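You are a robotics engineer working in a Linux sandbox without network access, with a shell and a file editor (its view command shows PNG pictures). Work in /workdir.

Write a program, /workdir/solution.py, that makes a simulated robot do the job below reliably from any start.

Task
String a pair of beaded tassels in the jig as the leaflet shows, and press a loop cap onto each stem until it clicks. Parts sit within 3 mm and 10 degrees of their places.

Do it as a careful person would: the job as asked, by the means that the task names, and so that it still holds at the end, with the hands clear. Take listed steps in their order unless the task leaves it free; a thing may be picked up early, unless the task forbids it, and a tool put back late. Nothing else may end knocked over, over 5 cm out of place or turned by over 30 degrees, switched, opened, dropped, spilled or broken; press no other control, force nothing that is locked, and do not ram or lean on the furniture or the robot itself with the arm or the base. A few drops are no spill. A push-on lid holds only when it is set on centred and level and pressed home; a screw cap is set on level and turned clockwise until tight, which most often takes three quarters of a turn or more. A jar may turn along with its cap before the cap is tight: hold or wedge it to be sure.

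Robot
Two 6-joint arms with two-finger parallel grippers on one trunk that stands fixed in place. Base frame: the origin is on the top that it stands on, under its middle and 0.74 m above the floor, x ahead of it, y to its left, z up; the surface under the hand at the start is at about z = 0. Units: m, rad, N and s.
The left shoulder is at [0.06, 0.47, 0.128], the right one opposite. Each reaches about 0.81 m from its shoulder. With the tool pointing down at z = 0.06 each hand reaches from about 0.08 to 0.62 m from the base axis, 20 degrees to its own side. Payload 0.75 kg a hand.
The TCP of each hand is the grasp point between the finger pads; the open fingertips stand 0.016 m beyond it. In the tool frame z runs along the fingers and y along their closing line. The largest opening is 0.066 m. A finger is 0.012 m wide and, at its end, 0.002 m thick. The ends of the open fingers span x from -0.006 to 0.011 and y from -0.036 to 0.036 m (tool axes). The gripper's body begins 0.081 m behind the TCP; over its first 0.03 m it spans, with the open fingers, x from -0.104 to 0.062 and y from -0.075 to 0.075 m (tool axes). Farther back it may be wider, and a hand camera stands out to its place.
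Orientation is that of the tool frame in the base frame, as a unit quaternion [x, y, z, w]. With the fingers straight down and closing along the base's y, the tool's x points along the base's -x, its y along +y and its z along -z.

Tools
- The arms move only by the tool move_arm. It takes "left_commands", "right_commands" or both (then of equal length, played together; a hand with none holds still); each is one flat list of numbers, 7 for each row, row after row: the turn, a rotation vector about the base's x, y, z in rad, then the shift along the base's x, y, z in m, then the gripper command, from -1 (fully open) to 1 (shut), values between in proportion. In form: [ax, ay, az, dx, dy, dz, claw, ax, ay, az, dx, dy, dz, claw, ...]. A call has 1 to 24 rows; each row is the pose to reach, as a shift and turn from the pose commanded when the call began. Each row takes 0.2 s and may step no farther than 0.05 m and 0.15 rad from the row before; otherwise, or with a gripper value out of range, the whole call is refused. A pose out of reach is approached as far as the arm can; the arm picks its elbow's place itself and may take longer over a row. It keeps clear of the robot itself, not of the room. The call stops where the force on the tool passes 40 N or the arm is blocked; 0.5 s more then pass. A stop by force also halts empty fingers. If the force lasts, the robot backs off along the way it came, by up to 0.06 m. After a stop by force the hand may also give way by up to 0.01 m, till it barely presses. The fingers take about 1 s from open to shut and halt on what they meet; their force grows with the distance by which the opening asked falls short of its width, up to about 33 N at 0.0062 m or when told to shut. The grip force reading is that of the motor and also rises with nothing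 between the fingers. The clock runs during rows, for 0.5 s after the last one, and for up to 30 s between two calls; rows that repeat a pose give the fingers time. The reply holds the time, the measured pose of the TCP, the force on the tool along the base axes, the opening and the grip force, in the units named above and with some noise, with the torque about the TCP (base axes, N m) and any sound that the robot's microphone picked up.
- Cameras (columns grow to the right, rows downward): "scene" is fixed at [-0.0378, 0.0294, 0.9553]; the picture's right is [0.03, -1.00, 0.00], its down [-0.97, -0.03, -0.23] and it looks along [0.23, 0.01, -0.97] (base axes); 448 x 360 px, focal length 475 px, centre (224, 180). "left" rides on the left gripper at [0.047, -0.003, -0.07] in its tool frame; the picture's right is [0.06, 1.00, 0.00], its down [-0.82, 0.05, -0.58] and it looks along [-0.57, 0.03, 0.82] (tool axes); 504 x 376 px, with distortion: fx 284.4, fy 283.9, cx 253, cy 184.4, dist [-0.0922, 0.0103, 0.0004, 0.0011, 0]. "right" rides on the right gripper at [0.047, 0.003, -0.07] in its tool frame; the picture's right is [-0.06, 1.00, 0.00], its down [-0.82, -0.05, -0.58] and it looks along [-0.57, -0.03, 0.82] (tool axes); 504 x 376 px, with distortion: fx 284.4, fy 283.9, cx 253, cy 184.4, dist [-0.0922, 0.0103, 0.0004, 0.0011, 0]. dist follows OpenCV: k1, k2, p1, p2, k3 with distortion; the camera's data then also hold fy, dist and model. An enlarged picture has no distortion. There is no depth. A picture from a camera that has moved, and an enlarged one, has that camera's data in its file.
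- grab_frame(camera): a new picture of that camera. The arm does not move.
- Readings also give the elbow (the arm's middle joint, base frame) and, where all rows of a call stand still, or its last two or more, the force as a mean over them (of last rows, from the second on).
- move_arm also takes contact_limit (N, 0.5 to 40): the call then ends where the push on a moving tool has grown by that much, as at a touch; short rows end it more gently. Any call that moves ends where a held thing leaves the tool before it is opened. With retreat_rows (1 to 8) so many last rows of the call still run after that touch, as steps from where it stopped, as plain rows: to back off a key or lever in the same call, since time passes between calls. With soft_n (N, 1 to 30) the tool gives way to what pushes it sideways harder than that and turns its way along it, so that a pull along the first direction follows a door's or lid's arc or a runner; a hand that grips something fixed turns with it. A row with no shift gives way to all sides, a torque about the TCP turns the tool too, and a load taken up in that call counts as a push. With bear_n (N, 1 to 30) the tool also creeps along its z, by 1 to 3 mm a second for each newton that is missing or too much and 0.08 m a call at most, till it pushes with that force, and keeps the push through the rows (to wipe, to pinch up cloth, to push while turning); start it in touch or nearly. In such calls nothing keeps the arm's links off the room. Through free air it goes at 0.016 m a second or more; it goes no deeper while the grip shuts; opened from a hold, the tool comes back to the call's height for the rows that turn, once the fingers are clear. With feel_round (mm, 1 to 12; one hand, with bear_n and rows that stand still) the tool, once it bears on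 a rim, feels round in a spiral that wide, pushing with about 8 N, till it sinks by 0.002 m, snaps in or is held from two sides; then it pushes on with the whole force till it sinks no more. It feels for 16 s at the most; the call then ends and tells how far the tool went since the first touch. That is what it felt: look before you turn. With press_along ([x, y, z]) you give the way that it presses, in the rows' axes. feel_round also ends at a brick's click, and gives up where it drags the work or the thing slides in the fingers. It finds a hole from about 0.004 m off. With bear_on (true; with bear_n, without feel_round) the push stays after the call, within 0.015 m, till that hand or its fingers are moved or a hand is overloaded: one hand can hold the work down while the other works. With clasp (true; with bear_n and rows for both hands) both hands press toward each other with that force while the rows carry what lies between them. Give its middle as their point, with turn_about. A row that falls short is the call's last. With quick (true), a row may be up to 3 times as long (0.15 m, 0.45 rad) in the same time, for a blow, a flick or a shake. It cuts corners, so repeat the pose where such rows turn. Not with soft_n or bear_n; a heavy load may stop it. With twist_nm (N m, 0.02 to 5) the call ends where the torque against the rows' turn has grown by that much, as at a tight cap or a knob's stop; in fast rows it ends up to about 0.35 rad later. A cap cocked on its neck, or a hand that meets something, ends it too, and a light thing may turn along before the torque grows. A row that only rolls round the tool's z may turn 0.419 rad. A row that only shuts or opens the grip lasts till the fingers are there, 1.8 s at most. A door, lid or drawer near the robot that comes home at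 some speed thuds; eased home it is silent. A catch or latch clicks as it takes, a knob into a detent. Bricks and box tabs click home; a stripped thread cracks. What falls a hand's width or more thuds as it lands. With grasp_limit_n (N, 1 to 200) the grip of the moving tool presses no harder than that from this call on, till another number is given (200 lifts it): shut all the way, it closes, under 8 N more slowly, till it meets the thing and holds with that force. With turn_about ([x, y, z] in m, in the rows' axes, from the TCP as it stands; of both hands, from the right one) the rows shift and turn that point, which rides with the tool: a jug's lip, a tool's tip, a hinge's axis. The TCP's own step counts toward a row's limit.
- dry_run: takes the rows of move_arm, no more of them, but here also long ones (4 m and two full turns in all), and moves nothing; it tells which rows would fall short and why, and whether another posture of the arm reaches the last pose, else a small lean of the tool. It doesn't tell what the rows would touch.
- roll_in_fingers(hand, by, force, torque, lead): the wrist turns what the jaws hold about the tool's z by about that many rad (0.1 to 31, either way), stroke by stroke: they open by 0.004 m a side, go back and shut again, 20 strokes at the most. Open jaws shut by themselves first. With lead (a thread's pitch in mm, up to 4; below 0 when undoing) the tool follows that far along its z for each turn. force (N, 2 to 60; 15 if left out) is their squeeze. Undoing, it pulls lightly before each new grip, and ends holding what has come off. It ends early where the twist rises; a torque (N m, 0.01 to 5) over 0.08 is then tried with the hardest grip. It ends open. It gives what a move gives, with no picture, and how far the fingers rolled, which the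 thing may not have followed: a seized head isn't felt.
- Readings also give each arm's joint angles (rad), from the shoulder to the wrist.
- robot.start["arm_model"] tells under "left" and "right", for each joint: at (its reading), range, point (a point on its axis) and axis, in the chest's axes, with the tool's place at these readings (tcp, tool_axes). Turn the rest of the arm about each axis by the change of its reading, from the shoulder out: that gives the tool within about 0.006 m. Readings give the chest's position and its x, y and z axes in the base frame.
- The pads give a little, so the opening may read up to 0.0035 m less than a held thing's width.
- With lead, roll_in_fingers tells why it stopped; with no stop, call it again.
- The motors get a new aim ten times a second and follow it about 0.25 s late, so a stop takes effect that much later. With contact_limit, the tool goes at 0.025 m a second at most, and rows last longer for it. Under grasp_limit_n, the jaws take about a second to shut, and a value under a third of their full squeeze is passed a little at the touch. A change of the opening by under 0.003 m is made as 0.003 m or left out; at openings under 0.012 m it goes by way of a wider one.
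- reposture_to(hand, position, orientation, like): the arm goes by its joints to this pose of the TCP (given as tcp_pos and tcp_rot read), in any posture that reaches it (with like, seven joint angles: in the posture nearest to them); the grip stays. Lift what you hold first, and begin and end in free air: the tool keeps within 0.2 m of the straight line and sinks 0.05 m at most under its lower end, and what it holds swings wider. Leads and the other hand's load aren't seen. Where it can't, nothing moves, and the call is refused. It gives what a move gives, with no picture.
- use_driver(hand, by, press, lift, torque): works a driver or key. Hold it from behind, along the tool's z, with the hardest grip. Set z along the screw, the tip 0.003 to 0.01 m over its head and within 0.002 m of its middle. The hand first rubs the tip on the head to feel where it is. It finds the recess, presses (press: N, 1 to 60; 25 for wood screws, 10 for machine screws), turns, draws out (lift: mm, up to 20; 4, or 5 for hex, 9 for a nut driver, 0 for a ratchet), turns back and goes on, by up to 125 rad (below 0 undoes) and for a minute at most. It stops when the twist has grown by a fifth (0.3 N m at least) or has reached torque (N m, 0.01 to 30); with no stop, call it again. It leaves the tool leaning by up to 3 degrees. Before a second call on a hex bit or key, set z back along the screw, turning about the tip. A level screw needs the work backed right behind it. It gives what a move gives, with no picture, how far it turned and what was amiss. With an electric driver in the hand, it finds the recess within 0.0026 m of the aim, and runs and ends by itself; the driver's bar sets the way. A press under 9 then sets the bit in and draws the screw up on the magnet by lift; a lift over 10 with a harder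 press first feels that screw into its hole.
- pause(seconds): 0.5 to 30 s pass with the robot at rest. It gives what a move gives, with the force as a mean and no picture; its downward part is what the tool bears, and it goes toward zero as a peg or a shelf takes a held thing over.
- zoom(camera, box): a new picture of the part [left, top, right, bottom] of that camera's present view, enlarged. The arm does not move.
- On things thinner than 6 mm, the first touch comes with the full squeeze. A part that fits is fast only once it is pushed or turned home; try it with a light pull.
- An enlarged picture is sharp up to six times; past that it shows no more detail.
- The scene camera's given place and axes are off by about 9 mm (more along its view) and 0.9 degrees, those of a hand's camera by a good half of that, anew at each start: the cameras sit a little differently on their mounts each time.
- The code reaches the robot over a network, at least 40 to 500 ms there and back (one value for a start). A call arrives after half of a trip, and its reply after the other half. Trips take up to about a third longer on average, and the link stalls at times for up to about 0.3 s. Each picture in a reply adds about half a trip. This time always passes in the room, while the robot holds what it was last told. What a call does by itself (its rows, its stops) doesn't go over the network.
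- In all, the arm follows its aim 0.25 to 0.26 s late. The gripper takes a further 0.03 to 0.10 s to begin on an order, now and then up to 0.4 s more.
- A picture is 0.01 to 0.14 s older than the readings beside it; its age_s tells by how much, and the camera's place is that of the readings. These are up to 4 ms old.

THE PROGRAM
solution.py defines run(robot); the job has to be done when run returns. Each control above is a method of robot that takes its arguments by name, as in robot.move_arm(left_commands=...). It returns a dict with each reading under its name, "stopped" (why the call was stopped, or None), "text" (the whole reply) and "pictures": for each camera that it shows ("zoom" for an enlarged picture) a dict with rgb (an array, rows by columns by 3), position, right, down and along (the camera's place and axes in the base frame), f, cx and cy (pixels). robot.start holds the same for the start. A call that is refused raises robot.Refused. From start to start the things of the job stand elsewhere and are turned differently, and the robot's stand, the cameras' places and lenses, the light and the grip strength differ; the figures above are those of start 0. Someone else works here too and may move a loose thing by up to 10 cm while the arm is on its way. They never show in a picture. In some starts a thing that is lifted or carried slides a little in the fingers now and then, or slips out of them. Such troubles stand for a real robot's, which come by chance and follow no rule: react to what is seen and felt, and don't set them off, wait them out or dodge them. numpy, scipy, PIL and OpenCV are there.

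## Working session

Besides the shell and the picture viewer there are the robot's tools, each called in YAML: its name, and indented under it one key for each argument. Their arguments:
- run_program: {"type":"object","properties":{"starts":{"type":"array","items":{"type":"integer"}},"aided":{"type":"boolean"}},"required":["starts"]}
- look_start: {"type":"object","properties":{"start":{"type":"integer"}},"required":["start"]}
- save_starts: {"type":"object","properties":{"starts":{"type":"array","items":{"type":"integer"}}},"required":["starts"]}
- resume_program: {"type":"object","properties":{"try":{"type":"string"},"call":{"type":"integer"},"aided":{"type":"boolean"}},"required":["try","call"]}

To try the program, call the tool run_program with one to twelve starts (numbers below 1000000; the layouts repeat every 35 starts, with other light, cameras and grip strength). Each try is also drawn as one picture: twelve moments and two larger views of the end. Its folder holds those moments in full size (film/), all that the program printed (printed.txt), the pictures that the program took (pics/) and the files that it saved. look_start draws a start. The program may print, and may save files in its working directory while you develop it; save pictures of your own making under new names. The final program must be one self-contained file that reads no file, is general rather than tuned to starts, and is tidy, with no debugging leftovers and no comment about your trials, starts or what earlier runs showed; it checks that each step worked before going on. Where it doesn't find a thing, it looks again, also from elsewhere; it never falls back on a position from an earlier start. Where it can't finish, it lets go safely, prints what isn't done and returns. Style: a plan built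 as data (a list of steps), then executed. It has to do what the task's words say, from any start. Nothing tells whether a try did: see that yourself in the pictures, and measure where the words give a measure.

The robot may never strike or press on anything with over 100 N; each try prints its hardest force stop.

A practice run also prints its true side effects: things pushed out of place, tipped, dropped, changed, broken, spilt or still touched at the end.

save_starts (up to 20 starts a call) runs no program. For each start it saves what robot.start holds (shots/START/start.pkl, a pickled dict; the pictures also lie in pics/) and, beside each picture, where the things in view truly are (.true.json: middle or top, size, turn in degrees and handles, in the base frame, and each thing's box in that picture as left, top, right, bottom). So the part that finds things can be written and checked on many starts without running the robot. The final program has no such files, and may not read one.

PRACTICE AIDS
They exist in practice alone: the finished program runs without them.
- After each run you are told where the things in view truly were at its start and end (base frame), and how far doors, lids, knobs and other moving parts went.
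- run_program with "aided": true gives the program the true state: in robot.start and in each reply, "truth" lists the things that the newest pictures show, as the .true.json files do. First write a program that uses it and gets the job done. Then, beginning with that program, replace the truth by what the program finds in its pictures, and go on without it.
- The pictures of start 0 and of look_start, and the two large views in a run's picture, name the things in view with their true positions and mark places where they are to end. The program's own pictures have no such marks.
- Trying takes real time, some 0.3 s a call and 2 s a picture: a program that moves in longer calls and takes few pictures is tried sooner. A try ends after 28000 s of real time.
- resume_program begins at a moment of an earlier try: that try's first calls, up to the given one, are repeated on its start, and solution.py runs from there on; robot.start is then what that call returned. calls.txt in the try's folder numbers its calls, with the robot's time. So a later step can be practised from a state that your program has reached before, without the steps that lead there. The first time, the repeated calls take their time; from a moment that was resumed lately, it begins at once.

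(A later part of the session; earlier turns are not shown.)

```bash
cd /workdir; cat src/c_cal.py src/c_fit.py src/c_things.py
```

```text
# ---------------------------------------------------------------- calibration

def picture_features(view):
    grey = cv2.cvtColor(view.rgb, cv2.COLOR_RGB2GRAY)
    sift = cv2.SIFT_create(700, contrastThreshold=0.015, enable_precise_upscale=True)
    keys, codes = sift.detectAndCompute(grey, view.free(5 * MM))
    if len(keys) < 2:
        return np.zeros((0, 2)), np.zeros((0, 128), np.float32)
    return np.array([key.pt for key in keys]), np.sqrt(codes / codes.sum(1, keepdims=True))


def matched_features(views):
    """Rows of: first view, its feature, second view, its feature. Also each view's features."""
    features = [picture_features(view) for view in views]
    matches = []
    for i, j in itertools.combinations(range(len(views)), 2):
        likeness = features[i][1] @ features[j][1].T
        if min(likeness.shape) < 2:
            continue
        best, top = likeness.argmax(1), np.partition(likeness, -2, axis=1)
        mutual = likeness.argmax(0)[best] == np.arange(len(best))
        matches += [(i, k, j, best[k])
                    for k in np.flatnonzero(mutual & (1 - top[:, -1] < 0.6 * (1 - top[:, -2])))]
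    return np.array(matches), [spots for spots, _ in features]


def feature_tracks(matches, spots):
    """Joins matches into tracks; gives the track, the view and the pixel of each sighting."""
    group = {}
    for i, a, j, b in matches:
        joined = group.get((i, a), {(i, a)}) | group.get((j, b), {(j, b)})
        if len({view for view, _ in joined}) == len(joined):
            group.update(dict.fromkeys(joined, joined))
    tracks = {id(members): members for members in group.values()}.values()
    rows = np.array([(n, i, *spots[i][k]) for n, track in enumerate(tracks) for i, k in track])
    return rows[:, 0].astype(int), rows[:, 1].astype(int), rows[:, 2:]


def sum_by(index, values, count):
    total = np.zeros((count,) + values.shape[1:])
    np.add.at(total, index, values)
    return total


def find_fingertips(views):
    """Rows of a view, a fingertip in the tool's axes and its pixel, from views of one camera."""
    grey = np.percentile([view.rgb.mean(2) for view in views], 85, axis=0).astype(np.float32)
    view, found = views[0], []
    for side in (-1, 1):
        tip = finger_points(FINGER[0], side, view.opening)
        left, top = np.round(view.pixels(view.tcp + view.tool @ tip)).astype(int) - 45
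        around = grey[top:top + 90, left:left + 90]
        rows, columns = np.nonzero(around < np.percentile(around, [2, 90]).mean())
        corner = np.argmin(rows + 0.6 * side * columns)
        guess = np.float32([[[left + columns[corner], top + rows[corner]]]])
        found.append((view, tip, cv2.cornerSubPix(grey, guess, (7, 7), (-1, -1), (3, 30, 0.01))[0, 0]))
    return found


def adjust(arms, views, track, seen_in, pixel, tolerance, fingertips):
    """One step of bundle adjustment over the errors of both arms.

    Returns the points and the misfit of each sighting in pixels, both before the step."""
    count, size = track.max() + 1, len(ERROR_SPREAD)
    members = [np.flatnonzero(seen_in == i) for i in range(len(views))]
    rays, origins = np.zeros((len(track), 3)), np.zeros((len(track), 3))
    for view, rows in zip(views, members):
        rays[rows], origins[rows] = view.rays(pixel[rows]), view.position
    off = np.eye(3) - rays[:, :, None] * rays[:, None, :]
    points = np.linalg.solve(sum_by(track, off, count) + 1e-9 * np.eye(3),
                             sum_by(track, off @ origins[..., None], count))[..., 0]
    misfit, by_point = np.zeros((len(track), 2)), np.zeros((len(track), 2, 3))
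    by_error = np.zeros((len(track), 2, 2 * size))
    for view, rows in zip(views, members):
        seen = points[track[rows]]
        ahead = (view.depth(seen) > 0.1) & (view.depth(seen) < 1.0)
        misfit[rows] = np.where(ahead[:, None], view.pixels(seen) - pixel[rows], 1e3)
        by_point[rows] = view.shift_rates(seen) * ahead[:, None, None]
        twists = view.kinematics.camera_twists(view.q)
        motion = np.cross(twists[:, :3], (seen - view.position)[:, None]) + twists[:, 3:]
        first = arms.index(view.kinematics) * size
        by_error[rows, :, first:first + size] = -by_point[rows] @ motion.transpose(0, 2, 1)
    worst = np.zeros(count)
    np.maximum.at(worst, track, norm(misfit))
    weight = (1 / (1 + (worst[track] / tolerance) ** 2) / max(0.5, tolerance / 2))[:, None, None]
    by_point, by_error = by_point * weight, by_error * weight
    weighted, transposed = misfit[..., None] * weight, by_point.transpose(0, 2, 1)
    loose = np.linalg.inv(sum_by(track, transposed @ by_point, count) + np.eye(3))
    by_error -= by_point @ (loose @ sum_by(track, transposed @ by_error, count))[track]
    rows, values = [by_error.reshape(-1, 2 * size)], [weighted.ravel()]
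    for n, arm in enumerate(arms):
        block = np.eye(2 * size)[n * size:(n + 1) * size]
        rows.append(block / ERROR_SPREAD[:, None])
        values.append(arm.errors / ERROR_SPREAD)
    for view, in_tool, found in fingertips:
        tip = (view.tcp + view.tool @ in_tool)[None]
        twists = view.kinematics.camera_twists(view.q)[12:18]
        motion = np.cross(twists[:, :3], tip - view.position) + twists[:, 3:]
        first = arms.index(view.kinematics) * size + 12
        rows.append(np.zeros((2, 2 * size)))
        rows[-1][:, first:first + 6] = -3 * view.shift_rates(tip)[0] @ motion.T
        values.append(3 * (view.pixels(tip)[0] - found))
    rows, values = np.vstack(rows), np.concatenate(values)
    step = np.linalg.solve(rows.T @ rows, -rows.T @ values)
    for n, arm in enumerate(arms):
        arm.errors += step[n * size:(n + 1) * size]
    for view in views:
        view.place()
    return points, norm(misfit)


def calibrate(arms, views):
    """Finds the errors of the arms' readings from features that several views share.

    Returns the features' places and how many sightings of each arm agree with the result."""
    fingertips = [tip for arm in arms for tip in find_fingertips([v for v in views if v.kinematics is arm])]
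    matches, spots = matched_features(views)
    track, seen_in = np.repeat(np.arange(len(matches)), 2), matches[:, [0, 2]].ravel()
    pixel = np.array([spots[i][k] for i, k in matches.reshape(-1, 2)])
    for tolerance in (20, 12, 8, 5, 3, 2, 1.5, 1):
        _, misfit = adjust(arms, views, track, seen_in, pixel, tolerance, fingertips)
    track, seen_in, pixel = feature_tracks(matches[misfit.reshape(-1, 2).max(1) < 1.5], spots)
    for tolerance in (2, 1, 0.8, 0.8, 0.8):
        points, misfit = adjust(arms, views, track, seen_in, pixel, tolerance, fingertips)
    good = misfit < 1
    agreeing = [sum(good[seen_in == i].sum() for i, view in enumerate(views) if view.kinematics is arm)
                for arm in arms]
    return points[np.bincount(track, good) >= 3], agreeing


# ---------------------------------------------------------------- fitting shapes to pictures

Pose = namedtuple("Pose", "position axes")
# score: the share of a shape's edges that were found; evidence: how many more than chance would give.
Fit = namedtuple("Fit", "position axes score evidence doubt")
CHANCE = 0.25


def circle(radius, z=0.0, lean=0.0, least=-2.0, count=16, x=0.0):
    """A rim, in mm, that shows where the camera's direction meets its leaning normal by least."""
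    out = heading(np.arange(count) * 2 * np.pi / count)
    return np.c_[(out * radius + [x, 0, z]) * MM, np.cross(UP, out),
                 UP * np.cos(lean * DEG) + out * np.sin(lean * DEG), np.full(count, least), np.zeros(count)]


def upturned(edges):
    return edges * ([1, -1, -1] * 3 + [1, 1])


def revolved(profile):
    """Points of a convex body turned from a profile of radii and heights in mm."""
    return np.vstack([circle(radius, z, count=36)[:, :3] for radius, z in profile])


def arc(radius, height, first, last, middle=0.0):
    angles = np.linspace(first, last, 2 + int((last - first) / 11)) * DEG
    return list(zip(radius * np.cos(angles), middle + height * np.sin(angles)))


class Shape:
    """Convex bodies, which show by their outlines, and edges.

    An edge's row holds a point, the tangent, a normal, how much that must face the camera,
    and the radius of the wire whose side it is."""

    def __init__(self, bodies, edges=(), spacing=1.2 * MM):
        self.bodies, self.edges, self.spacing = bodies, np.vstack([np.zeros((0, 11)), *edges]), spacing
        self.points = np.vstack([*bodies, self.edges[:, :3]])
        self.extent, self.radius = norm(self.points).max(), norm(self.points[:, :2]).max()

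    def outline(self, pose, view):
        """Points on the edges that a view shows, and their normals in its picture."""
        edges = self.edges
        points = pose.position + edges[:, :3] @ pose.axes.T
        rays, tangents = unit(view.position - points), edges[:, 3:6] @ pose.axes.T
        points = points + unit(np.cross(tangents, rays)) * edges[:, 10:]
        shown = np.sum(rays * (edges[:, 6:9] @ pose.axes.T), 1) > edges[:, 9]
        points, tangents = [points[shown]], [tangents[shown]]
        for body in self.bodies:
            body = pose.position + body @ pose.axes.T
            hull = cv2.convexHull(view.pixels(body).astype(np.float32), returnPoints=False)[:, 0]
            loop = body[np.r_[hull, hull[0]]]
            steps = np.diff(loop, axis=0)
            way = np.r_[0, np.cumsum(norm(np.cross(steps, unit(loop[1:] - view.position))))]
            marks = np.arange(self.spacing / 2, way[-1], self.spacing)
            points.append(np.stack([np.interp(marks, way, column) for column in loop.T], 1))
            tangents.append(steps[np.searchsorted(way, marks) - 1])
        points, tangents = np.vstack(points), np.vstack(tangents)
        flat = np.einsum("nij,nj->ni", view.shift_rates(points), tangents)
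        return points, unit(flat[:, ::-1] * [1, -1])


def patch(view, point, radius, held=False):
    """The surroundings of a point as a view of their own, with a field of their edges.

    The field holds the cosine and sine of twice each edge's direction, times its strength."""
    own, along = copy.copy(view), unit(point - view.position)
    distance, right = norm(point - view.position), unit(np.cross(view.axes[:, 1], along))
    sharpness = view.f / view.depth(point)
    own.scale = min(1.6 * sharpness, 6 / MM, 200 / radius)
    size = 2 * int(radius * own.scale) + 1
    own.axes, own.f = np.c_[right, np.cross(along, right), along], own.scale * distance
    own.centre, own.point, own.held = np.full(2, size // 2, float), point, held
    warp = view.lens() @ view.axes.T @ own.axes @ np.linalg.inv(own.lens())
    flags = cv2.INTER_CUBIC | cv2.WARP_INVERSE_MAP
    smooth = cv2.GaussianBlur(view.rgb, (0, 0), max(0.3, 0.4 * sharpness / own.scale))
    own.rgb = cv2.warpPerspective(smooth, warp, (size, size), flags=flags, borderMode=cv2.BORDER_REPLICATE)
    free = np.ones(view.rgb.shape[:2], np.uint8) if held else view.free(0.7 * MM)
    own.open = cv2.warpPerspective(free, warp, (size, size), flags=cv2.WARP_INVERSE_MAP)
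    channels = np.float32([[0.33, 0.34, 0.33], [1, -1, 0], [0.5, 0.5, -1]])
    tones = cv2.GaussianBlur(cv2.transform(np.log(own.rgb + np.float32(25)), channels), (0, 0), 1.0)
    dx, dy = (cv2.Sobel(tones, cv2.CV_32F, *order, scale=1 / 8) for order in ((1, 0), (0, 1)))
    twice = np.dstack([(dx * dx - dy * dy).sum(2), 2 * (dx * dy).sum(2)])
    strength, angle = np.sqrt(norm(twice)), np.arctan2(twice[..., 1], twice[..., 0]) / 2
    here = np.indices((size, size))[::-1].transpose(1, 2, 0)
    step = np.dstack([np.cos(angle), np.sin(angle)])
    crest = (strength >= sample(strength, here + step)) & (strength >= sample(strength, here - step))
    weight = crest * own.open * strength ** 2 / (strength ** 2 + 0.014 ** 2) * np.abs(step).max(2)
    own.field = (unit(twice) * weight[..., None]).astype(np.float32)
    return own


def nearest_edges(view, pixels, normals, width):
    """For each pixel: how far along its normal a like edge lies, and how surely there is one."""
    offsets = np.linspace(-2.5, 2.5, 2 * int(2.5 * width + 2) + 1) * width
    found = sample(view.field, pixels[:, None] + offsets[:, None] * normals[:, None])
    twice = np.c_[normals[:, 0] ** 2 - normals[:, 1] ** 2, 2 * normals[:, 0] * normals[:, 1]]
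    likeness = np.maximum(np.einsum("nki,ni->nk", found, twice), 0) ** 3 / (np.sum(found ** 2, -1) + 1e-6)
    likeness *= np.exp(-0.5 * (offsets / width) ** 2) * (offsets[1] - offsets[0])
    total = likeness.sum(1)
    return likeness @ offsets / (total + 1e-6), np.minimum(total, 1)


def fit(shape, guess, patches, widths=(1.2, 0.8, 0.6, 0.4, 0.3, 0.25, 0.25), leeway=(4 * MM, 20 * DEG), pivot=0.0):
    """Draws a shape onto the edges in the patches, looking for them within each width (mm) in turn.

    leeway tells how far the guess may be off, in shift at the height of the pivot and in turn."""
    position, axes = guess[:2]
    spread = np.r_[np.broadcast_to(leeway[0], 3), np.broadcast_to(leeway[1], 3), [0.3 * MM] * 2 * len(patches)]
    slips = np.zeros((len(patches), 2))
    for width in widths:
        strayed = np.r_[position - guess.position, turn_of(axes @ guess.axes.T), slips.ravel()]
        strayed[:3] += (axes[:, 2] - guess.axes[:, 2]) * pivot
        prior = np.eye(len(spread))
        prior[:3, 3:6] = np.cross(np.eye(3), axes[:, 2] * pivot).T
        rows, values, found, sought = [prior / spread[:, None]], [-strayed / spread], 0, 1e-6
        for n, view in enumerate(patches):
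            points, normals = shape.outline(Pose(position, axes), view)
            pixels = view.pixels(points) + slips[n] * view.scale
            reach = max(width * MM * view.scale, 1.0)
            offsets, surety = nearest_edges(view, pixels, normals, reach)
            rates = np.einsum("ni,nij->nj", normals, view.shift_rates(points))
            row = np.zeros((len(points), len(spread)))
            row[:, :6] = np.c_[rates, np.cross(points - position, rates)]
            row[:, 6 + 2 * n:8 + 2 * n] = normals * view.scale
            weight = np.sqrt(surety) / reach
            rows.append(row * weight[:, None])
            values.append(1.2 * offsets * weight)
            found += surety.sum()
            sought += np.maximum(sample(view.open, pixels[None]), 0.3).sum()
        rows = np.vstack(rows)
        doubt = np.linalg.inv(rows.T @ rows)
        step = doubt @ (rows.T @ np.concatenate(values))
        position, axes, slips = position + step[:3], turn(step[3:6]) @ axes, slips + step[6:].reshape(-1, 2)
    return Fit(position, axes, found / sought, found - CHANCE * sought, np.sqrt(np.diag(doubt)[:6]))


def search(shape, patches, orientations, leeway, keep=5, heights=0.0):
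    """The likeliest poses near the point that the patches surround, each orientation raised by its height."""
    centres = patches[0].point + np.outer(np.broadcast_to(heights, len(orientations)), UP)
    shifts = grid(*[np.linspace(-reach, reach, 1 + 2 * min(10, int(reach / (0.6 * MM)))) for reach in leeway])
    scores = np.zeros((len(orientations), len(shifts)))
    for view in patches:
        shrink = min(1.0, 2.5 / MM / view.scale, 50 / (shape.extent * view.scale))
        field = cv2.resize(cv2.GaussianBlur(view.field, (0, 0), 1.2 / shrink), None, fx=shrink, fy=shrink)
        half = int(1.3 * shape.extent * view.scale * shrink) + 2
        field = cv2.copyMakeBorder(field, half, half, half, half, cv2.BORDER_CONSTANT)
        for row, centre, axes in zip(scores, centres, orientations):
            points, normals = shape.outline(Pose(centre, axes), view)
            spots = np.clip(np.round((view.pixels(points) - view.pixels(centre)) * shrink), -half, half)
            template = np.zeros((2 * half + 1, 2 * half + 1, 2), np.float32)
            np.add.at(template, tuple((half + spots.astype(int)).T[::-1]),
                      np.c_[normals[:, 0] ** 2 - normals[:, 1] ** 2, 2 * normals[:, 0] * normals[:, 1]])
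            places = ((view.pixels(centre + shifts) + 0.5) * shrink - 0.5)[None]
            matches = sample(cv2.matchTemplate(field, template, cv2.TM_CCORR), places)[0]
            row += matches / shrink / np.sqrt(len(points))
    poses = []
    for i in np.argsort(-scores.max(1)):
        if len(poses) < keep and all(orientations[i][:, 2] @ pose.axes[:, 2] < 0.95 for pose in poses):
            poses.append(Pose(centres[i] + shifts[scores[i].argmax()], orientations[i]))
    return poses


def best_fit(shape, guesses, patches, **options):
    return max((fit(shape, guess, patches, **options) for guess in guesses), key=lambda found: found.evidence)


def directions(count, lowest=-1.0):
    """Orientations whose z axes spread evenly from straight up down to a height of lowest."""
    z = np.linspace(1, lowest, count)
    return swing(UP, heading(np.arange(count) * 2.39996) * np.sqrt(1 - z ** 2)[:, None] + UP * z[:, None])


# ---------------------------------------------------------------- the things

def bore(z, depth=1.2):
    """The rims of the countersunk hole in a top face."""
    return [circle(3.1, z, 0, 0.15), circle(1.9, z - depth, -15, 0.6)]


def bead(profile, edges):
    """A shape with two like ends, from its upper half."""
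    return Shape([revolved(profile + [(r, -z) for r, z in profile])], edges + [upturned(e) for e in edges])


def wire(edges, thickness):
    """Both sides of a wire that runs along some edges."""
    return [edges + np.eye(11)[10] * side * thickness / 2 * MM for side in (-1, 1)]


def standing(ring, z):
    """A flat ring set up in the plane of x and z, without the part that is sunk in its holder."""
    ring = ring[:, [0, 2, 1, 3, 5, 4, 6, 8, 7, 9, 10]]
    return ring[ring[:, 2] > 0.8 * ring[:, 2].min()] + np.eye(11)[2] * z


def rod(length):
    """The end of a stem, with its origin at the tip, which counts more than its sides."""
    end = revolved(arc(1.2, 1.2, -90, 90, -1.2))
    return Shape([np.vstack([end, end - UP * length]), end, end], spacing=0.4 * MM)


def block(size, edges=()):
    """A box with its origin in the middle of its top."""
    corners = np.array([(1, 1, 0), (-1, 1, 0), (-1, -1, 0), (1, -1, 0)]) * size / 2
    rim = [[*(a + (b - a) * share), *unit(b - a), *UP, 0, 0]
           for a, b in zip(corners, np.roll(corners, 1, 0)) for share in np.linspace(0.05, 0.95, 25)]
    return Shape([np.vstack([corners, corners - UP * size[2]])], [np.array(rim), *edges], 8 * MM)


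BOARD_SIZE, PIN_PITCH, PIN_TOP = np.array([164, 164, 8]) * MM, 56 * MM, 15 * MM
JIG_SIZE, SOCKET_OFFSET = np.array([170, 70, 40]) * MM, 50 * MM
LEAFLET_SIZE = np.array([0.3, 0.42, 0.31])
TASSEL_LENGTH, SOCKET_DEPTH, CAP_DEPTH, LOOP_HEIGHT = 164 * MM, 26 * MM, 7.4 * MM, 11.4 * MM

BOARD = block(BOARD_SIZE)
JIG = block(JIG_SIZE, [circle(radius, 1.5, 0, 0, 24, x) for radius in (14.4, 17.2) for x in (-50, 50)])
SOCKET = Shape([], [circle(radius, 1.5, 0, 0, 48) for radius in (14.4, 17.2)])
TASSEL = Shape([revolved([(13, -31), (11.5, 10)]), revolved([(8.8, 17), (11.3, 24.4), (10, 31.2)]),
                revolved([(1.2, 43), (1.2, 132.2), (0.6, 133)])], [circle(10, 31.2, 20, 0)], 2 * MM)
BELL = Shape([revolved(arc(12.8, 16.4, 0, 76, -7.6))],
             [*bore(8, 1.5), upturned(circle(12.8, 7.6, 45, 0.72, 32)), upturned(circle(1.9, -6, 0, 0.7))])
BALL = bead(arc(13, 12.2, 0, 70), bore(11.3))
SPACER = bead([(9.6, 0), (8.9, 3.9), (3.1, 4.6)], bore(4.6) + [circle(8.9, 3.9, 50, -0.3, 32)])
DRUM = bead([(10.2, 6), (7, 11)], bore(11) + [circle(7, 11, 25, -0.1, 24), *wire(circle(10, 6, 80, 0.1, 24), 1)])
PEARL = bead(arc(8.5, 8.5, 0, 55.5), bore(7) + [circle(4.8, 7, 15, 0.1)])
CAP = Shape([revolved([(6.1, -7), (6.4, -6.5), (6.4, 3.8), (4, 7)])],
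            [circle(4, 7, 20, 0.1), upturned(circle(6.2, 7, 45, 0.72, 24)), upturned(circle(2.5, 7, 0, 0.2))])
LOOPED_CAP = Shape(CAP.bodies, [CAP.edges, *wire(standing(circle(4.1, count=24), LOOP_HEIGHT), 1.8)])

# width: across the jaws; hold: how far up its axis it is gripped; foot: how far its lower face lies under
# its origin; rise: how much it adds to the string; span: how far it reaches from its origin.
Kind = namedtuple("Kind", "name colour shape width hold foot rise span two_ended")
KINDS = {name: Kind(name, colour, shape, *np.multiply(sizes, MM), two_ended)
         for name, colour, shape, sizes, two_ended in [
             ("tassel", "pink", TASSEL, (2.4, 87, 31, 62.2, 133), False),
             ("bell cap", "brass", BELL, (25, -3, 8, 15.8, 15), False),
             ("silk ball", "pink", BALL, (26, 0, 11.3, 22.6, 13), True),
             ("stone spacer", "plain", SPACER, (18.5, 0, 4.5, 9, 10), True),
             ("drum bead", "green", DRUM, (20.5, 0, 11, 22, 13), True),
             ("pearl", "plain", PEARL, (17, 0, 7, 14, 9), True),
             ("loop cap", "brass", CAP, (12.8, 0, 7, 0, 17), False),
             ("spare bead", "other", BALL, (26, 0, 11.5, 23, 13), True)]}


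def tints(rgb):
    """Lightness, red over green and green over blue, as logarithms."""
    r, g, b = np.moveaxis(np.log(rgb + np.float32(4)), -1, 0)
    return np.stack([(r + g + b) / 3 - np.log(124), r - g, g - b], -1)


def colour_masks(tint):
    red, yellow = tint[..., 1], tint[..., 2]
    masks = {"pink": (red > 0.5) & (yellow < -0.1), "green": (red < -0.25) & (yellow > 0),
             "brass": (np.abs(red - 0.2) < 0.25) & (yellow > 0.5)}
    masks["other"] = (np.hypot(red, yellow) > 0.55) & ~np.any(list(masks.values()), 0)
    return masks


def table_colour(colours):
    tint = norm(tints(colours)[:, 1:])
    return np.median(colours[tint <= np.percentile(tint, 40)], axis=0) + 1


def colour_at(view, grey, centre, radius):
    """The name of the colour that prevails round a point, given how the camera sees grey."""
    spots = centre + radius * grid(*[np.linspace(-0.5, 0.5, 12)] * 2) @ view.axes.T[:2]
    masks = colour_masks(tints(sample(view.rgb, view.pixels(spots[None]))[0] * (120 / grey)))
    shares = {"plain": 0.3, **{colour: mask.mean() for colour, mask in masks.items()}}
    return max(shares, key=shares.get)
```

```bash
cd /workdir; cat src/c_u_scene.py src/d_arm.py src/e_room.py
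```

```text
# ---------------------------------------------------------------- the table from above

class Overview:
    """What several views agree on at one height, as a picture from above with the table made grey."""

    def __init__(self, views, z, pitch):
        self.z, self.pitch, self.corner = z, pitch, np.array([-0.08, -0.56])
        self.size = int(0.66 / pitch), int(1.12 / pitch)
        self.ground = self.points(np.indices(self.size).transpose(1, 2, 0))
        self.layers = np.full((len(views), *self.size, 3), 255, np.uint8)
        for layer, view in zip(self.layers, views):
            pixels = view.pixels(self.ground)
            shown = (sample(view.free(3 * MM), pixels) > 0) & (norm(self.ground - view.position) < 0.48)
            colours = sample(view.rgb, pixels)[shown].astype(np.float32)
            if len(colours) > 100:
                layer[shown] = np.minimum(colours * 120 / table_colour(colours[::7]), 254)
        self.tint = tints(median_shown(self.layers, 120))

    def points(self, cells):
        flat = self.corner + np.asarray(cells) * self.pitch
        return np.concatenate([flat, np.full_like(flat[..., :1], self.z)], -1)

    def at(self, image, points):
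        cells = np.round((points[..., :2] - self.corner) / self.pitch).astype(int)
        return image[tuple(np.moveaxis(np.clip(cells, 0, np.subtract(self.size, 1)), -1, 0))]

    def disc(self, radius):
        return cv2.getStructuringElement(cv2.MORPH_ELLIPSE, (2 * round(radius / self.pitch) + 1,) * 2)

    def peaks(self, image, least, apart):
        """Cells of the highest points, best first."""
        top, cells = (image >= cv2.dilate(image, self.disc(apart))) & (image > least), []
        for cell in np.argwhere(top)[np.argsort(-image[top])]:
            if all(norm(cell - other) * self.pitch > apart for other in cells):
                cells.append(cell)
        return cells

    def wooden_blocks(self, size, dark):
        """Rough poses of light or dark wooden rectangles, best first."""
        red, yellow = self.tint[..., 1], self.tint[..., 2]
        wood = ((red > 0.1) & (red < 0.5) & (yellow > 0.05) & (yellow < 0.5)).astype(np.float32)
        wood *= np.where((red > yellow) == dark, 1, 0.4).astype(np.float32)
        half = int(0.75 * size[0] / self.pitch)
        around = np.pad(np.indices((2 * half + 1,) * 2).transpose(1, 2, 0) - half, [(0, 0), (0, 0), (0, 1)])
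        angles, scores = np.arange(0, 180, 4) * DEG, []
        for angle in angles:
            beyond = (np.abs(around @ about(2, angle) * self.pitch) - size / 2)[..., :2].max(2)
            inside, border = beyond < 0, (beyond >= 0) & (beyond < 12 * MM)
            scores.append(cv2.filter2D(wood, -1, np.float32(inside / inside.sum() - 0.7 * border / border.sum())))
        best = np.argmax(scores, 0)
        return [Pose(self.points(cell) * [1, 1, 0] + UP * size[2], about(2, angles[best[tuple(cell)]]))
                for cell in self.peaks(np.max(scores, 0), 0.2, 0.05)]

    def glints(self):
        """How much, in most views, the grey round a cell changes in every direction, as on a small plain thing."""
        layers = []
        for rgb in self.layers:
            tint = cv2.GaussianBlur(tints(rgb), (0, 0), 0.8 * MM / self.pitch)
            shown = cv2.erode(np.float32(rgb[..., 0] < 255), self.disc(4 * MM))
            grey = cv2.erode(np.float32(norm(tint[..., 1:]) < 0.2), self.disc(1.5 * MM)) * shown
            dx, dy = (np.tanh(8 * slope * MM / self.pitch) * grey for slope in np.gradient(tint[..., 0]))
            xx, yy, xy = (cv2.GaussianBlur(a * b, (0, 0), 5 * MM / self.pitch) for a, b in ((dx, dx), (dy, dy), (dx, dy)))
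            least = np.sqrt(np.maximum((xx + yy) / 2 - np.hypot((xx - yy) / 2, xy), 0))
            layers.append(np.where(cv2.erode(shown, self.disc(4 * MM)) > 0, np.minimum(least * 500, 254), 255))
        return cv2.GaussianBlur(median_shown(np.uint8(layers)[..., None], 0)[..., 0] / np.float32(100), (0, 0), 1)


def median_shown(layers, otherwise):
    """The median of some pictures, in which 255 stands for not shown."""
    count = (layers[..., :1] < 255).sum(0)
    middle = np.take_along_axis(np.sort(layers, axis=0), count[None] // 2 % len(layers), 0)[0]
    return np.where(count > 0, middle, otherwise).astype(np.uint8)


def best_views(views, points, count):
    """The views that show the most of some points, the nearest first."""
    shares = [view.shows(points).mean() for view in views]
    ranked = sorted(zip(shares, views), key=lambda pair: norm(points.mean(0) - pair[1].position) - pair[0])
    return [view for share, view in ranked[:count] if share > 0.4]


def fit_block(shape, rough, views):
    near = best_views(views, rough.position + shape.edges[::5, :3] @ rough.axes.T, 6)
    if not near:
        return Fit(*rough, 0, 0, np.ones(6))
    patches = [patch(view, rough.position, 1.3 * shape.extent) for view in near]
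    guesses = search(shape, patches, about(2, np.arange(-6, 7, 2) * DEG) @ rough.axes, [0.014, 0.014, 0.012], 2)
    return best_fit(shape, guesses, patches, widths=(3, 2, 2, 1.5, 1, 1, 0.7, 0.5), leeway=(5 * MM, 3 * DEG))


def find_jig(views):
    fits = [fit_block(JIG, rough, views) for rough in Overview(views, JIG_SIZE[2], 3 * MM).wooden_blocks(JIG_SIZE, True)[:4]]
    fits = [found for found in fits if found.score > 0.3]
    if not fits:
        raise Trouble("the jig is not to be seen")
    return max(fits, key=lambda found: found.score)


def level(arms, views):
    """Turns and shifts each arm's frame till the table is at z = 0 and both agree on the jig."""
    boards = Overview(views, BOARD_SIZE[2], 3 * MM).wooden_blocks(BOARD_SIZE, False)[:2]
    jig, motions = find_jig(views), []
    for arm in arms:
        own = [view for view in views if view.kinematics is arm]
        board = min(boards, key=lambda pose: norm(pose.position - arm.shoulder), default=None)
        rows, values = [np.diag(np.repeat([1 / 0.02, 1 / 0.01], 3))], [np.zeros(6)]
        for shape, rough, top, weights in ((BOARD, board, BOARD_SIZE[2], UP), (JIG, jig, JIG_SIZE[2], np.ones(3))):
            found = rough and fit_block(shape, Pose(*rough[:2]), own)
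            for corner in shape.bodies[0][:4] if found and found.score > 0.3 else ():
                seen, wanted = found.position + found.axes @ corner, rough.position + rough.axes @ corner
                rows.append(np.c_[np.cross(np.eye(3), seen).T, np.eye(3)] * weights[:, None] / MM)
                values.append((np.r_[wanted[:2], top] - seen) * weights / MM)
        motion = np.linalg.lstsq(np.vstack(rows), np.concatenate(values), rcond=None)[0]
        arm.carry(turn(motion[:3]), motion[3:])
        motions.append(motion)
    for view in views:
        view.place()
    return np.mean(motions, 0)


Box = namedtuple("Box", "position axes half")


def box_distance(box, points):
    beyond = np.abs((points - box.position) @ box.axes) - box.half
    return norm(np.maximum(beyond, 0)) + np.minimum(beyond.max(-1), 0)


def solid(pose, size):
    return Box(pose.position - UP * size[2], pose.axes, size * [0.5, 0.5, 1])


def find_leaflet(features, overview):
    """The space of the leaflet and its stand: its plane from its features, its ends from its white foot."""
    points = features[features[:, 2] > 0.035]
    if len(points) < 12:
        raise Trouble("the leaflet is not to be seen")
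    trios = points[np.random.default_rng(0).integers(len(points), size=(3000, 3))]
    normals = unit(np.cross(trios[:, 1] - trios[:, 0], trios[:, 2] - trios[:, 0]))
    on = np.abs(np.einsum("nki,ni->nk", points - trios[:, :1], normals)) < 4 * MM
    points = points[on[np.argmax(on.sum(1) * (np.abs(np.abs(normals[:, 2]) - 0.5) < 0.2))]]
    normal = np.linalg.svd(points - points.mean(0))[2][2]
    normal *= np.sign(normal[2])
    along = unit(np.cross(UP, normal))
    axes = np.c_[normal, along, np.cross(normal, along)]
    foot = points.mean(0) - axes[:, 2] * points[:, 2].mean() / axes[2, 2]
    foot = foot + np.arange(-0.5, 0.5, 2 * MM)[:, None] * along
    light = overview.at(overview.tint[..., 0], foot[:, None] + np.arange(-16, 22, 2)[:, None] * MM * normal)
    white = np.clip(light[:, :10].max(1) - np.median(light[:, 12:], 1), 0, 0.3)
    middle = foot[ndimage.uniform_filter1d(white, round(LEAFLET_SIZE[1] / (2 * MM))).argmax()]
    return Box(middle + axes @ (LEAFLET_SIZE * [-0.5, 0, 0.5]), axes, LEAFLET_SIZE / 2 + [10 * MM, 8 * MM, 0])


def find_clutter(overview, blocks):
    """Distance from each cell to large things that are neither table nor one of the blocks."""
    odd = (norm(overview.tint[..., 1:]) > 0.3) | (overview.tint[..., 0] < -0.6)
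    for box in blocks:
        odd &= box_distance(box, overview.ground * [1, 1, 0]) > 12 * MM
    odd = cv2.morphologyEx(odd.astype(np.uint8), cv2.MORPH_CLOSE, overview.disc(3 * MM))
    odd = cv2.morphologyEx(odd, cv2.MORPH_OPEN, overview.disc(19 * MM))
    return cv2.distanceTransform(1 - odd, cv2.DIST_L2, 5) * overview.pitch


# ---------------------------------------------------------------- arm control

WIDEST = 66 * MM
# How far each joint's aim has to lead before friction lets it follow.
FRICTION = np.array([2.5, 12, 6.5, 1.5, 3, 3]) / 1000
STIFFNESS = np.array([43, 265, 227, 10.4, 37, 10.4])


class Arm:
    """Moves one arm by its joints and takes its camera's pictures."""

    def __init__(self, robot, hand):
        self.robot, self.hand = robot, hand
        self.side = 1 if hand == "left" else -1
        self.kinematics = Kinematics(robot.start, hand)
        self.read(robot.start)
        self.camera = View(robot.start["pictures"][hand], self.kinematics, self.opening)
        self.grey = table_colour(self.camera.rgb[self.camera.free(3 * MM) > 0][::37].astype(float))
        self.distortion = robot.start["pictures"][hand]["dist"][0]
        self.aim, self.sag, self.slack = self.q.copy(), np.zeros(6), np.zeros(6)
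        self.jaws, self.load = WIDEST, None

    def read(self, reply):
        tool = Rotation.from_quat(reply[f"{self.hand}_tcp_rot"]).as_matrix()
        self.q = self.kinematics.read_posture(np.array(reply[f"{self.hand}_tcp_pos"]), tool)
        self.opening = reply[f"{self.hand}_opening"]

    def pose(self):
        return Pose(*self.kinematics.chain(self.q)[:2])

    def spheres(self):
        """Spheres, in the tool's axes, that cover the hand and what it holds."""
        if self.load:
            return np.vstack([hand_spheres(self.opening), load_spheres(*self.load)])
        return hand_spheres(max(self.jaws, self.opening))

    def lead(self):
        return self.sag + FRICTION * self.slack

    def rows(self, route, pace=1.0):
        """Aims, row by row, that take the arm through the route's postures despite sag and friction."""
        posts, paces = [self.aim], []
        for here, goal in zip([self.q, *route], route):
            self.slack += (np.sign(goal - here) - self.slack) * np.minimum(np.abs(goal - here) / 0.002, 1)
            posts += [here + self.lead(), goal + self.lead()]
            paces += [1.0, pace]
        posts = np.array(posts)
        tcp, tool = self.kinematics.read_chain(np.linspace(posts[:-1], posts[1:], 7))[:2]
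        shift, twist = norm(np.diff(tcp, axis=0)), norm(np.diff(tool, axis=0).reshape(6, -1, 9)) / np.sqrt(2)
        cost = np.max([shift.max(0) / 0.0078, twist.max(0) / 0.0235, np.abs(np.diff(posts, axis=0)).max(1) / 0.22], 0)
        cost = np.r_[0, np.cumsum(cost / paces + 1e-6)]
        count = int(np.ceil(cost[-1] + 0.5))
        marks = cost[-1] * np.minimum(np.arange(1, count + 2) / (count - 0.5), 1)
        return list(np.array([np.interp(marks, cost, joint) for joint in posts.T]).T)

    def commands(self, rows):
        start, chain = self.kinematics.read_chain(self.aim), self.kinematics.read_chain(np.array(rows))
        claw = np.full(len(rows), np.clip(1 - 2 * self.jaws / WIDEST, -1, 1))
        return np.c_[turn_of(chain.tool @ start.tool.T), chain.tcp - start.tcp, claw].ravel().tolist()

    def line(self, goal):
        """Postures along the straight way from the present pose to another."""
        here = self.pose()
        shift, twist = goal.position - here.position, turn_of(goal.axes @ here.axes.T)
        count = 1 + int(max(norm(shift) / 0.012, norm(twist) / 0.1))
        shares = np.arange(1, count + 1)[:, None] / count
        return list(self.kinematics.posture(here.position + shares * shift, turn(shares * twist) @ here.axes))

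    def follow(self, route, pace=1.0):
        """Goes through free air."""
        follow_together({self: route}, pace)

    def lift(self, height, pace=0.5):
        self.follow(self.line(shifted(self.pose(), UP * height)), pace)

    def glide(self, goal, pace, **options):
        """Goes straight to a pose, perhaps in touch with something."""
        return play({self: self.rows(self.line(goal), pace)}, **options)

    def settle(self, goal, point, tolerance, pace=0.25, tries=5):
        """Goes straight to a pose and mends it till a point of the tool is near enough to its place."""
        for _ in range(tries):
            self.follow(self.line(goal), pace)
            if norm(self.miss(goal, point) / tolerance) < 1:
                break

    def miss(self, goal, point):
        here = self.pose()
        return here.position - goal.position + (here.axes - goal.axes) @ point

    def push(self, goal, point, force):
        """Bears with a force on something that holds a point of the tool at its place in a pose."""
        q = self.kinematics.posture(*goal)
        chain = self.kinematics.chain(q)
        pivots = np.array([self.kinematics.shoulder] * 2 + [chain.elbow] + [chain.wrist] * 3)
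        give = np.cross(chain.axes, goal.position + goal.axes @ point - pivots) @ force / STIFFNESS
        aim = q + self.sag + give + FRICTION * np.tanh(give / 0.004)
        return play({self: list(np.linspace(self.aim, aim, 3)[1:])})

    def set_jaws(self, width, **options):
        self.jaws = width
        return play({self: [self.aim]}, **options)

    def sight(self, q):
        """The view that the camera would have in a posture."""
        view = copy.copy(self.camera)
        view.q, view.opening = q, self.opening
        view.place()
        return view

    def look(self):
        return View(self.robot.grab_frame(camera=self.hand)["pictures"][self.hand], self.kinematics, self.opening)

    def zoom(self, point, radius):
        """An enlarged view of a point's surroundings."""
        view, size = self.sight(self.q), np.array(self.camera.rgb.shape[1::-1])
        off = np.clip(view.pixels(point), 0, size) - view.centre
        middle = view.centre + off * (1 + self.distortion * np.sum(np.square(off / view.f)))
        span = size * np.clip(2 * radius * view.f / max(view.depth(point), MM) / size[1], 1 / 6, 0.9)
        corner = np.clip(middle - span / 2, 0, size - span)
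        reply = self.robot.zoom(camera=self.hand, box=[int(v) for v in (*corner, *(corner + span))])
        return View(reply["pictures"]["zoom"], self.kinematics, self.opening)


def play(rows, **options):
    """Plays rows of aims on one arm or both; returns the last reply."""
    count = max(map(len, rows.values()))
    rows = {arm: own + [own[-1]] * (count - len(own)) for arm, own in rows.items()}
    for first in range(0, count, 24):
        batch = {arm: own[first:first + 24] for arm, own in rows.items()}
        lists = {f"{arm.hand}_commands": arm.commands(own) for arm, own in batch.items()}
        robot = next(iter(rows)).robot
        try:
            reply = robot.move_arm(**lists, **options)
        except robot.Refused as refusal:
            raise Trouble(f"a move was refused: {refusal}") from refusal
        for arm, own in batch.items():
            arm.read(reply)
            arm.aim = arm.q + arm.lead() if reply["stopped"] else own[-1]
        if reply["stopped"]:
            break
    return reply


def follow_together(routes, pace=1.0):
    """Takes one arm or both through free air, and learns their sag from where they come to rest."""
    reply = play({arm: arm.rows(route, pace) for arm, route in routes.items()})
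    if reply["stopped"]:
        raise Trouble(f"the arm was stopped: {reply['stopped']}")
    for arm, route in routes.items():
        arm.sag += (0.6 if len(route) == 1 and pace < 0.5 else 1) * (arm.aim - arm.q - arm.lead())


# ---------------------------------------------------------------- keeping clear

def finger_spheres():
    rows = []
    for back in (1, 5, 11, 19, 30, 46, 66, 82):
        radius = min(0.75 + 0.21 * back, 14)
        rows += [(x, radius, 15.8 - back, radius + 0.08 * back)
                 for x in np.linspace(-1 - 0.41 * back + radius, 8.7 + 0.3 * back - radius, 3)]
    return np.array(rows) * MM


# Spheres (x, y, z, radius) that cover the hand in the tool's axes, each with a margin.
FINGER_SPHERES = finger_spheres()
BODY_SPHERES = np.array([(x, y, -90, 22) for x in (-10, 10) for y in (-62, -32, 0, 32, 62)]
                        + [(53, 0, -86, 24), (36, 0, -104, 28), (-70, 0, -118, 34), (-102, 0, -118, 36)]
                        + [(0, 0, z, 52) for z in (-130, -165, -200)]) * MM
# Upright cylinders (x, y, radius, top): the robot's mast and the arms' feet.
ROBOT_COLUMNS = [(0.01, 0, 0.06, 1.0), (0.06, 0.47, 0.075, 0.17), (0.06, -0.47, 0.075, 0.17),
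                 (0.06, 0.47, 0.11, 0.025), (0.06, -0.47, 0.11, 0.025)]
CLUTTER_HEIGHT = 40 * MM


def hand_spheres(opening):
    fingers = [(FINGER_SPHERES + [0, opening / 2, 0, 0]) * [1, side, 1, 1] for side in (-1, 1)]
    return np.vstack([*fingers, BODY_SPHERES])


class Obstacles:
    """What an arm has to keep clear of at one moment."""

    def __init__(self, room, arm, columns):
        self.room, self.kinematics = room, arm.kinematics
        self.boxes, self.columns = room.boxes(), np.array(columns, np.float32)

    def distance(self, points):
        x, y, z = np.moveaxis(points.astype(np.float32)[..., None], -2, 0)
        aside = np.hypot(x - self.columns[:, 0], y - self.columns[:, 1]) - self.columns[:, 2]
        above = z - self.columns[:, 3]
        least = (np.hypot(np.maximum(aside, 0), np.maximum(above, 0)) + np.minimum(np.maximum(aside, above), 0)).min(-1)
        clutter = np.hypot(self.room.overview.at(self.room.clutter, points), np.maximum(z[..., 0] - CLUTTER_HEIGHT, 0))
        return np.min([least, clutter, z[..., 0]] + [box_distance(box, points) for box in self.boxes], 0)

    def clearance(self, q, spheres):
        """For each posture, the least gap round the hand's spheres and the forearm."""
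        chain = self.kinematics.chain(q)
        hand = chain.tcp[:, None] + spheres[:, :3] @ chain.tool.transpose(0, 2, 1)
        forearm = np.linspace(chain.wrist, chain.elbow, 6, axis=1)[:, 1:]
        return (self.distance(np.concatenate([hand, forearm], 1)) - np.r_[spheres[:, 3], [0.055] * 5]).min(1)

    def strain(self, q):
        """A cost that grows near the ends of the joints' useful ranges, and is endless beyond them."""
        lowest = np.maximum(self.kinematics.limits[:, 0] + 0.08, [-2, -9, 0.5, -9, 0.25, -9])
        spare = np.minimum(q - lowest, np.minimum(self.kinematics.limits[:, 1] - 0.06, [2, 9, 9, 9, 9, 9]) - q)
        return np.where(spare.min(-1) > 0, np.sum((0.12 / (np.abs(spare) + 0.04)) ** 2, -1), np.inf)

    def route(self, start, goal, spheres, margin=12 * MM):
        """Postures by which to reach a goal: the shortest clear way through some raised postures."""
        ends, chance = self.kinematics.chain(np.array([start, goal])), np.random.default_rng(0)
        posts = [np.array([start, goal])]
        for rise in (0.025, 0.06, 0.11, 0.18):
            between = start + np.linspace(0, 1, 5)[:, None] * (goal - start)
            for strayed in (between, *between + chance.normal(size=(4, 5, 6)) * [0.2, 0.2, 0.2, 0.3, 0.3, 0.4]):
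                chain = self.kinematics.chain(strayed)
                posts.append(self.kinematics.posture(chain.tcp + UP * rise, chain.tool))
        posts = np.vstack(posts)
        gaps = self.clearance(posts, spheres)

        def is_clear(q, gap):
            away = norm(self.kinematics.chain(q).tcp[:, None] - ends.tcp)
            return gap > np.minimum(margin, (gaps[:2] - MM + margin * away / 0.12).min(1))

        posts = posts[(np.arange(len(posts)) < 2) | np.isfinite(self.strain(posts)) & is_clear(posts, gaps)]
        tcp = self.kinematics.chain(posts).tcp
        lengths = np.hypot(norm(tcp[:, None] - tcp), 0.25 * norm(posts[:, None] - posts)) + 0.01
        checked = set()
        while True:
            before, path = dijkstra(lengths, indices=1, return_predecessors=True)[1], [0]
            while path[-1] > 1 or len(path) == 1:
                path.append(before[path[-1]])
            if path[-1] < 0:
                if margin > 4 * MM:
                    return self.route(start, goal, spheres, margin / 2)
                raise Trouble("there is no clear way")
            for a, b in set(zip(path, path[1:])) - checked:
                q = np.linspace(posts[a], posts[b], 2 + int(lengths[a, b] / 0.008))
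                checked.add((a, b))
                if not is_clear(q, self.clearance(q, spheres)).all():
                    lengths[a, b] = lengths[b, a] = np.inf
                    break
            else:
                return list(posts[path[1:]])
```

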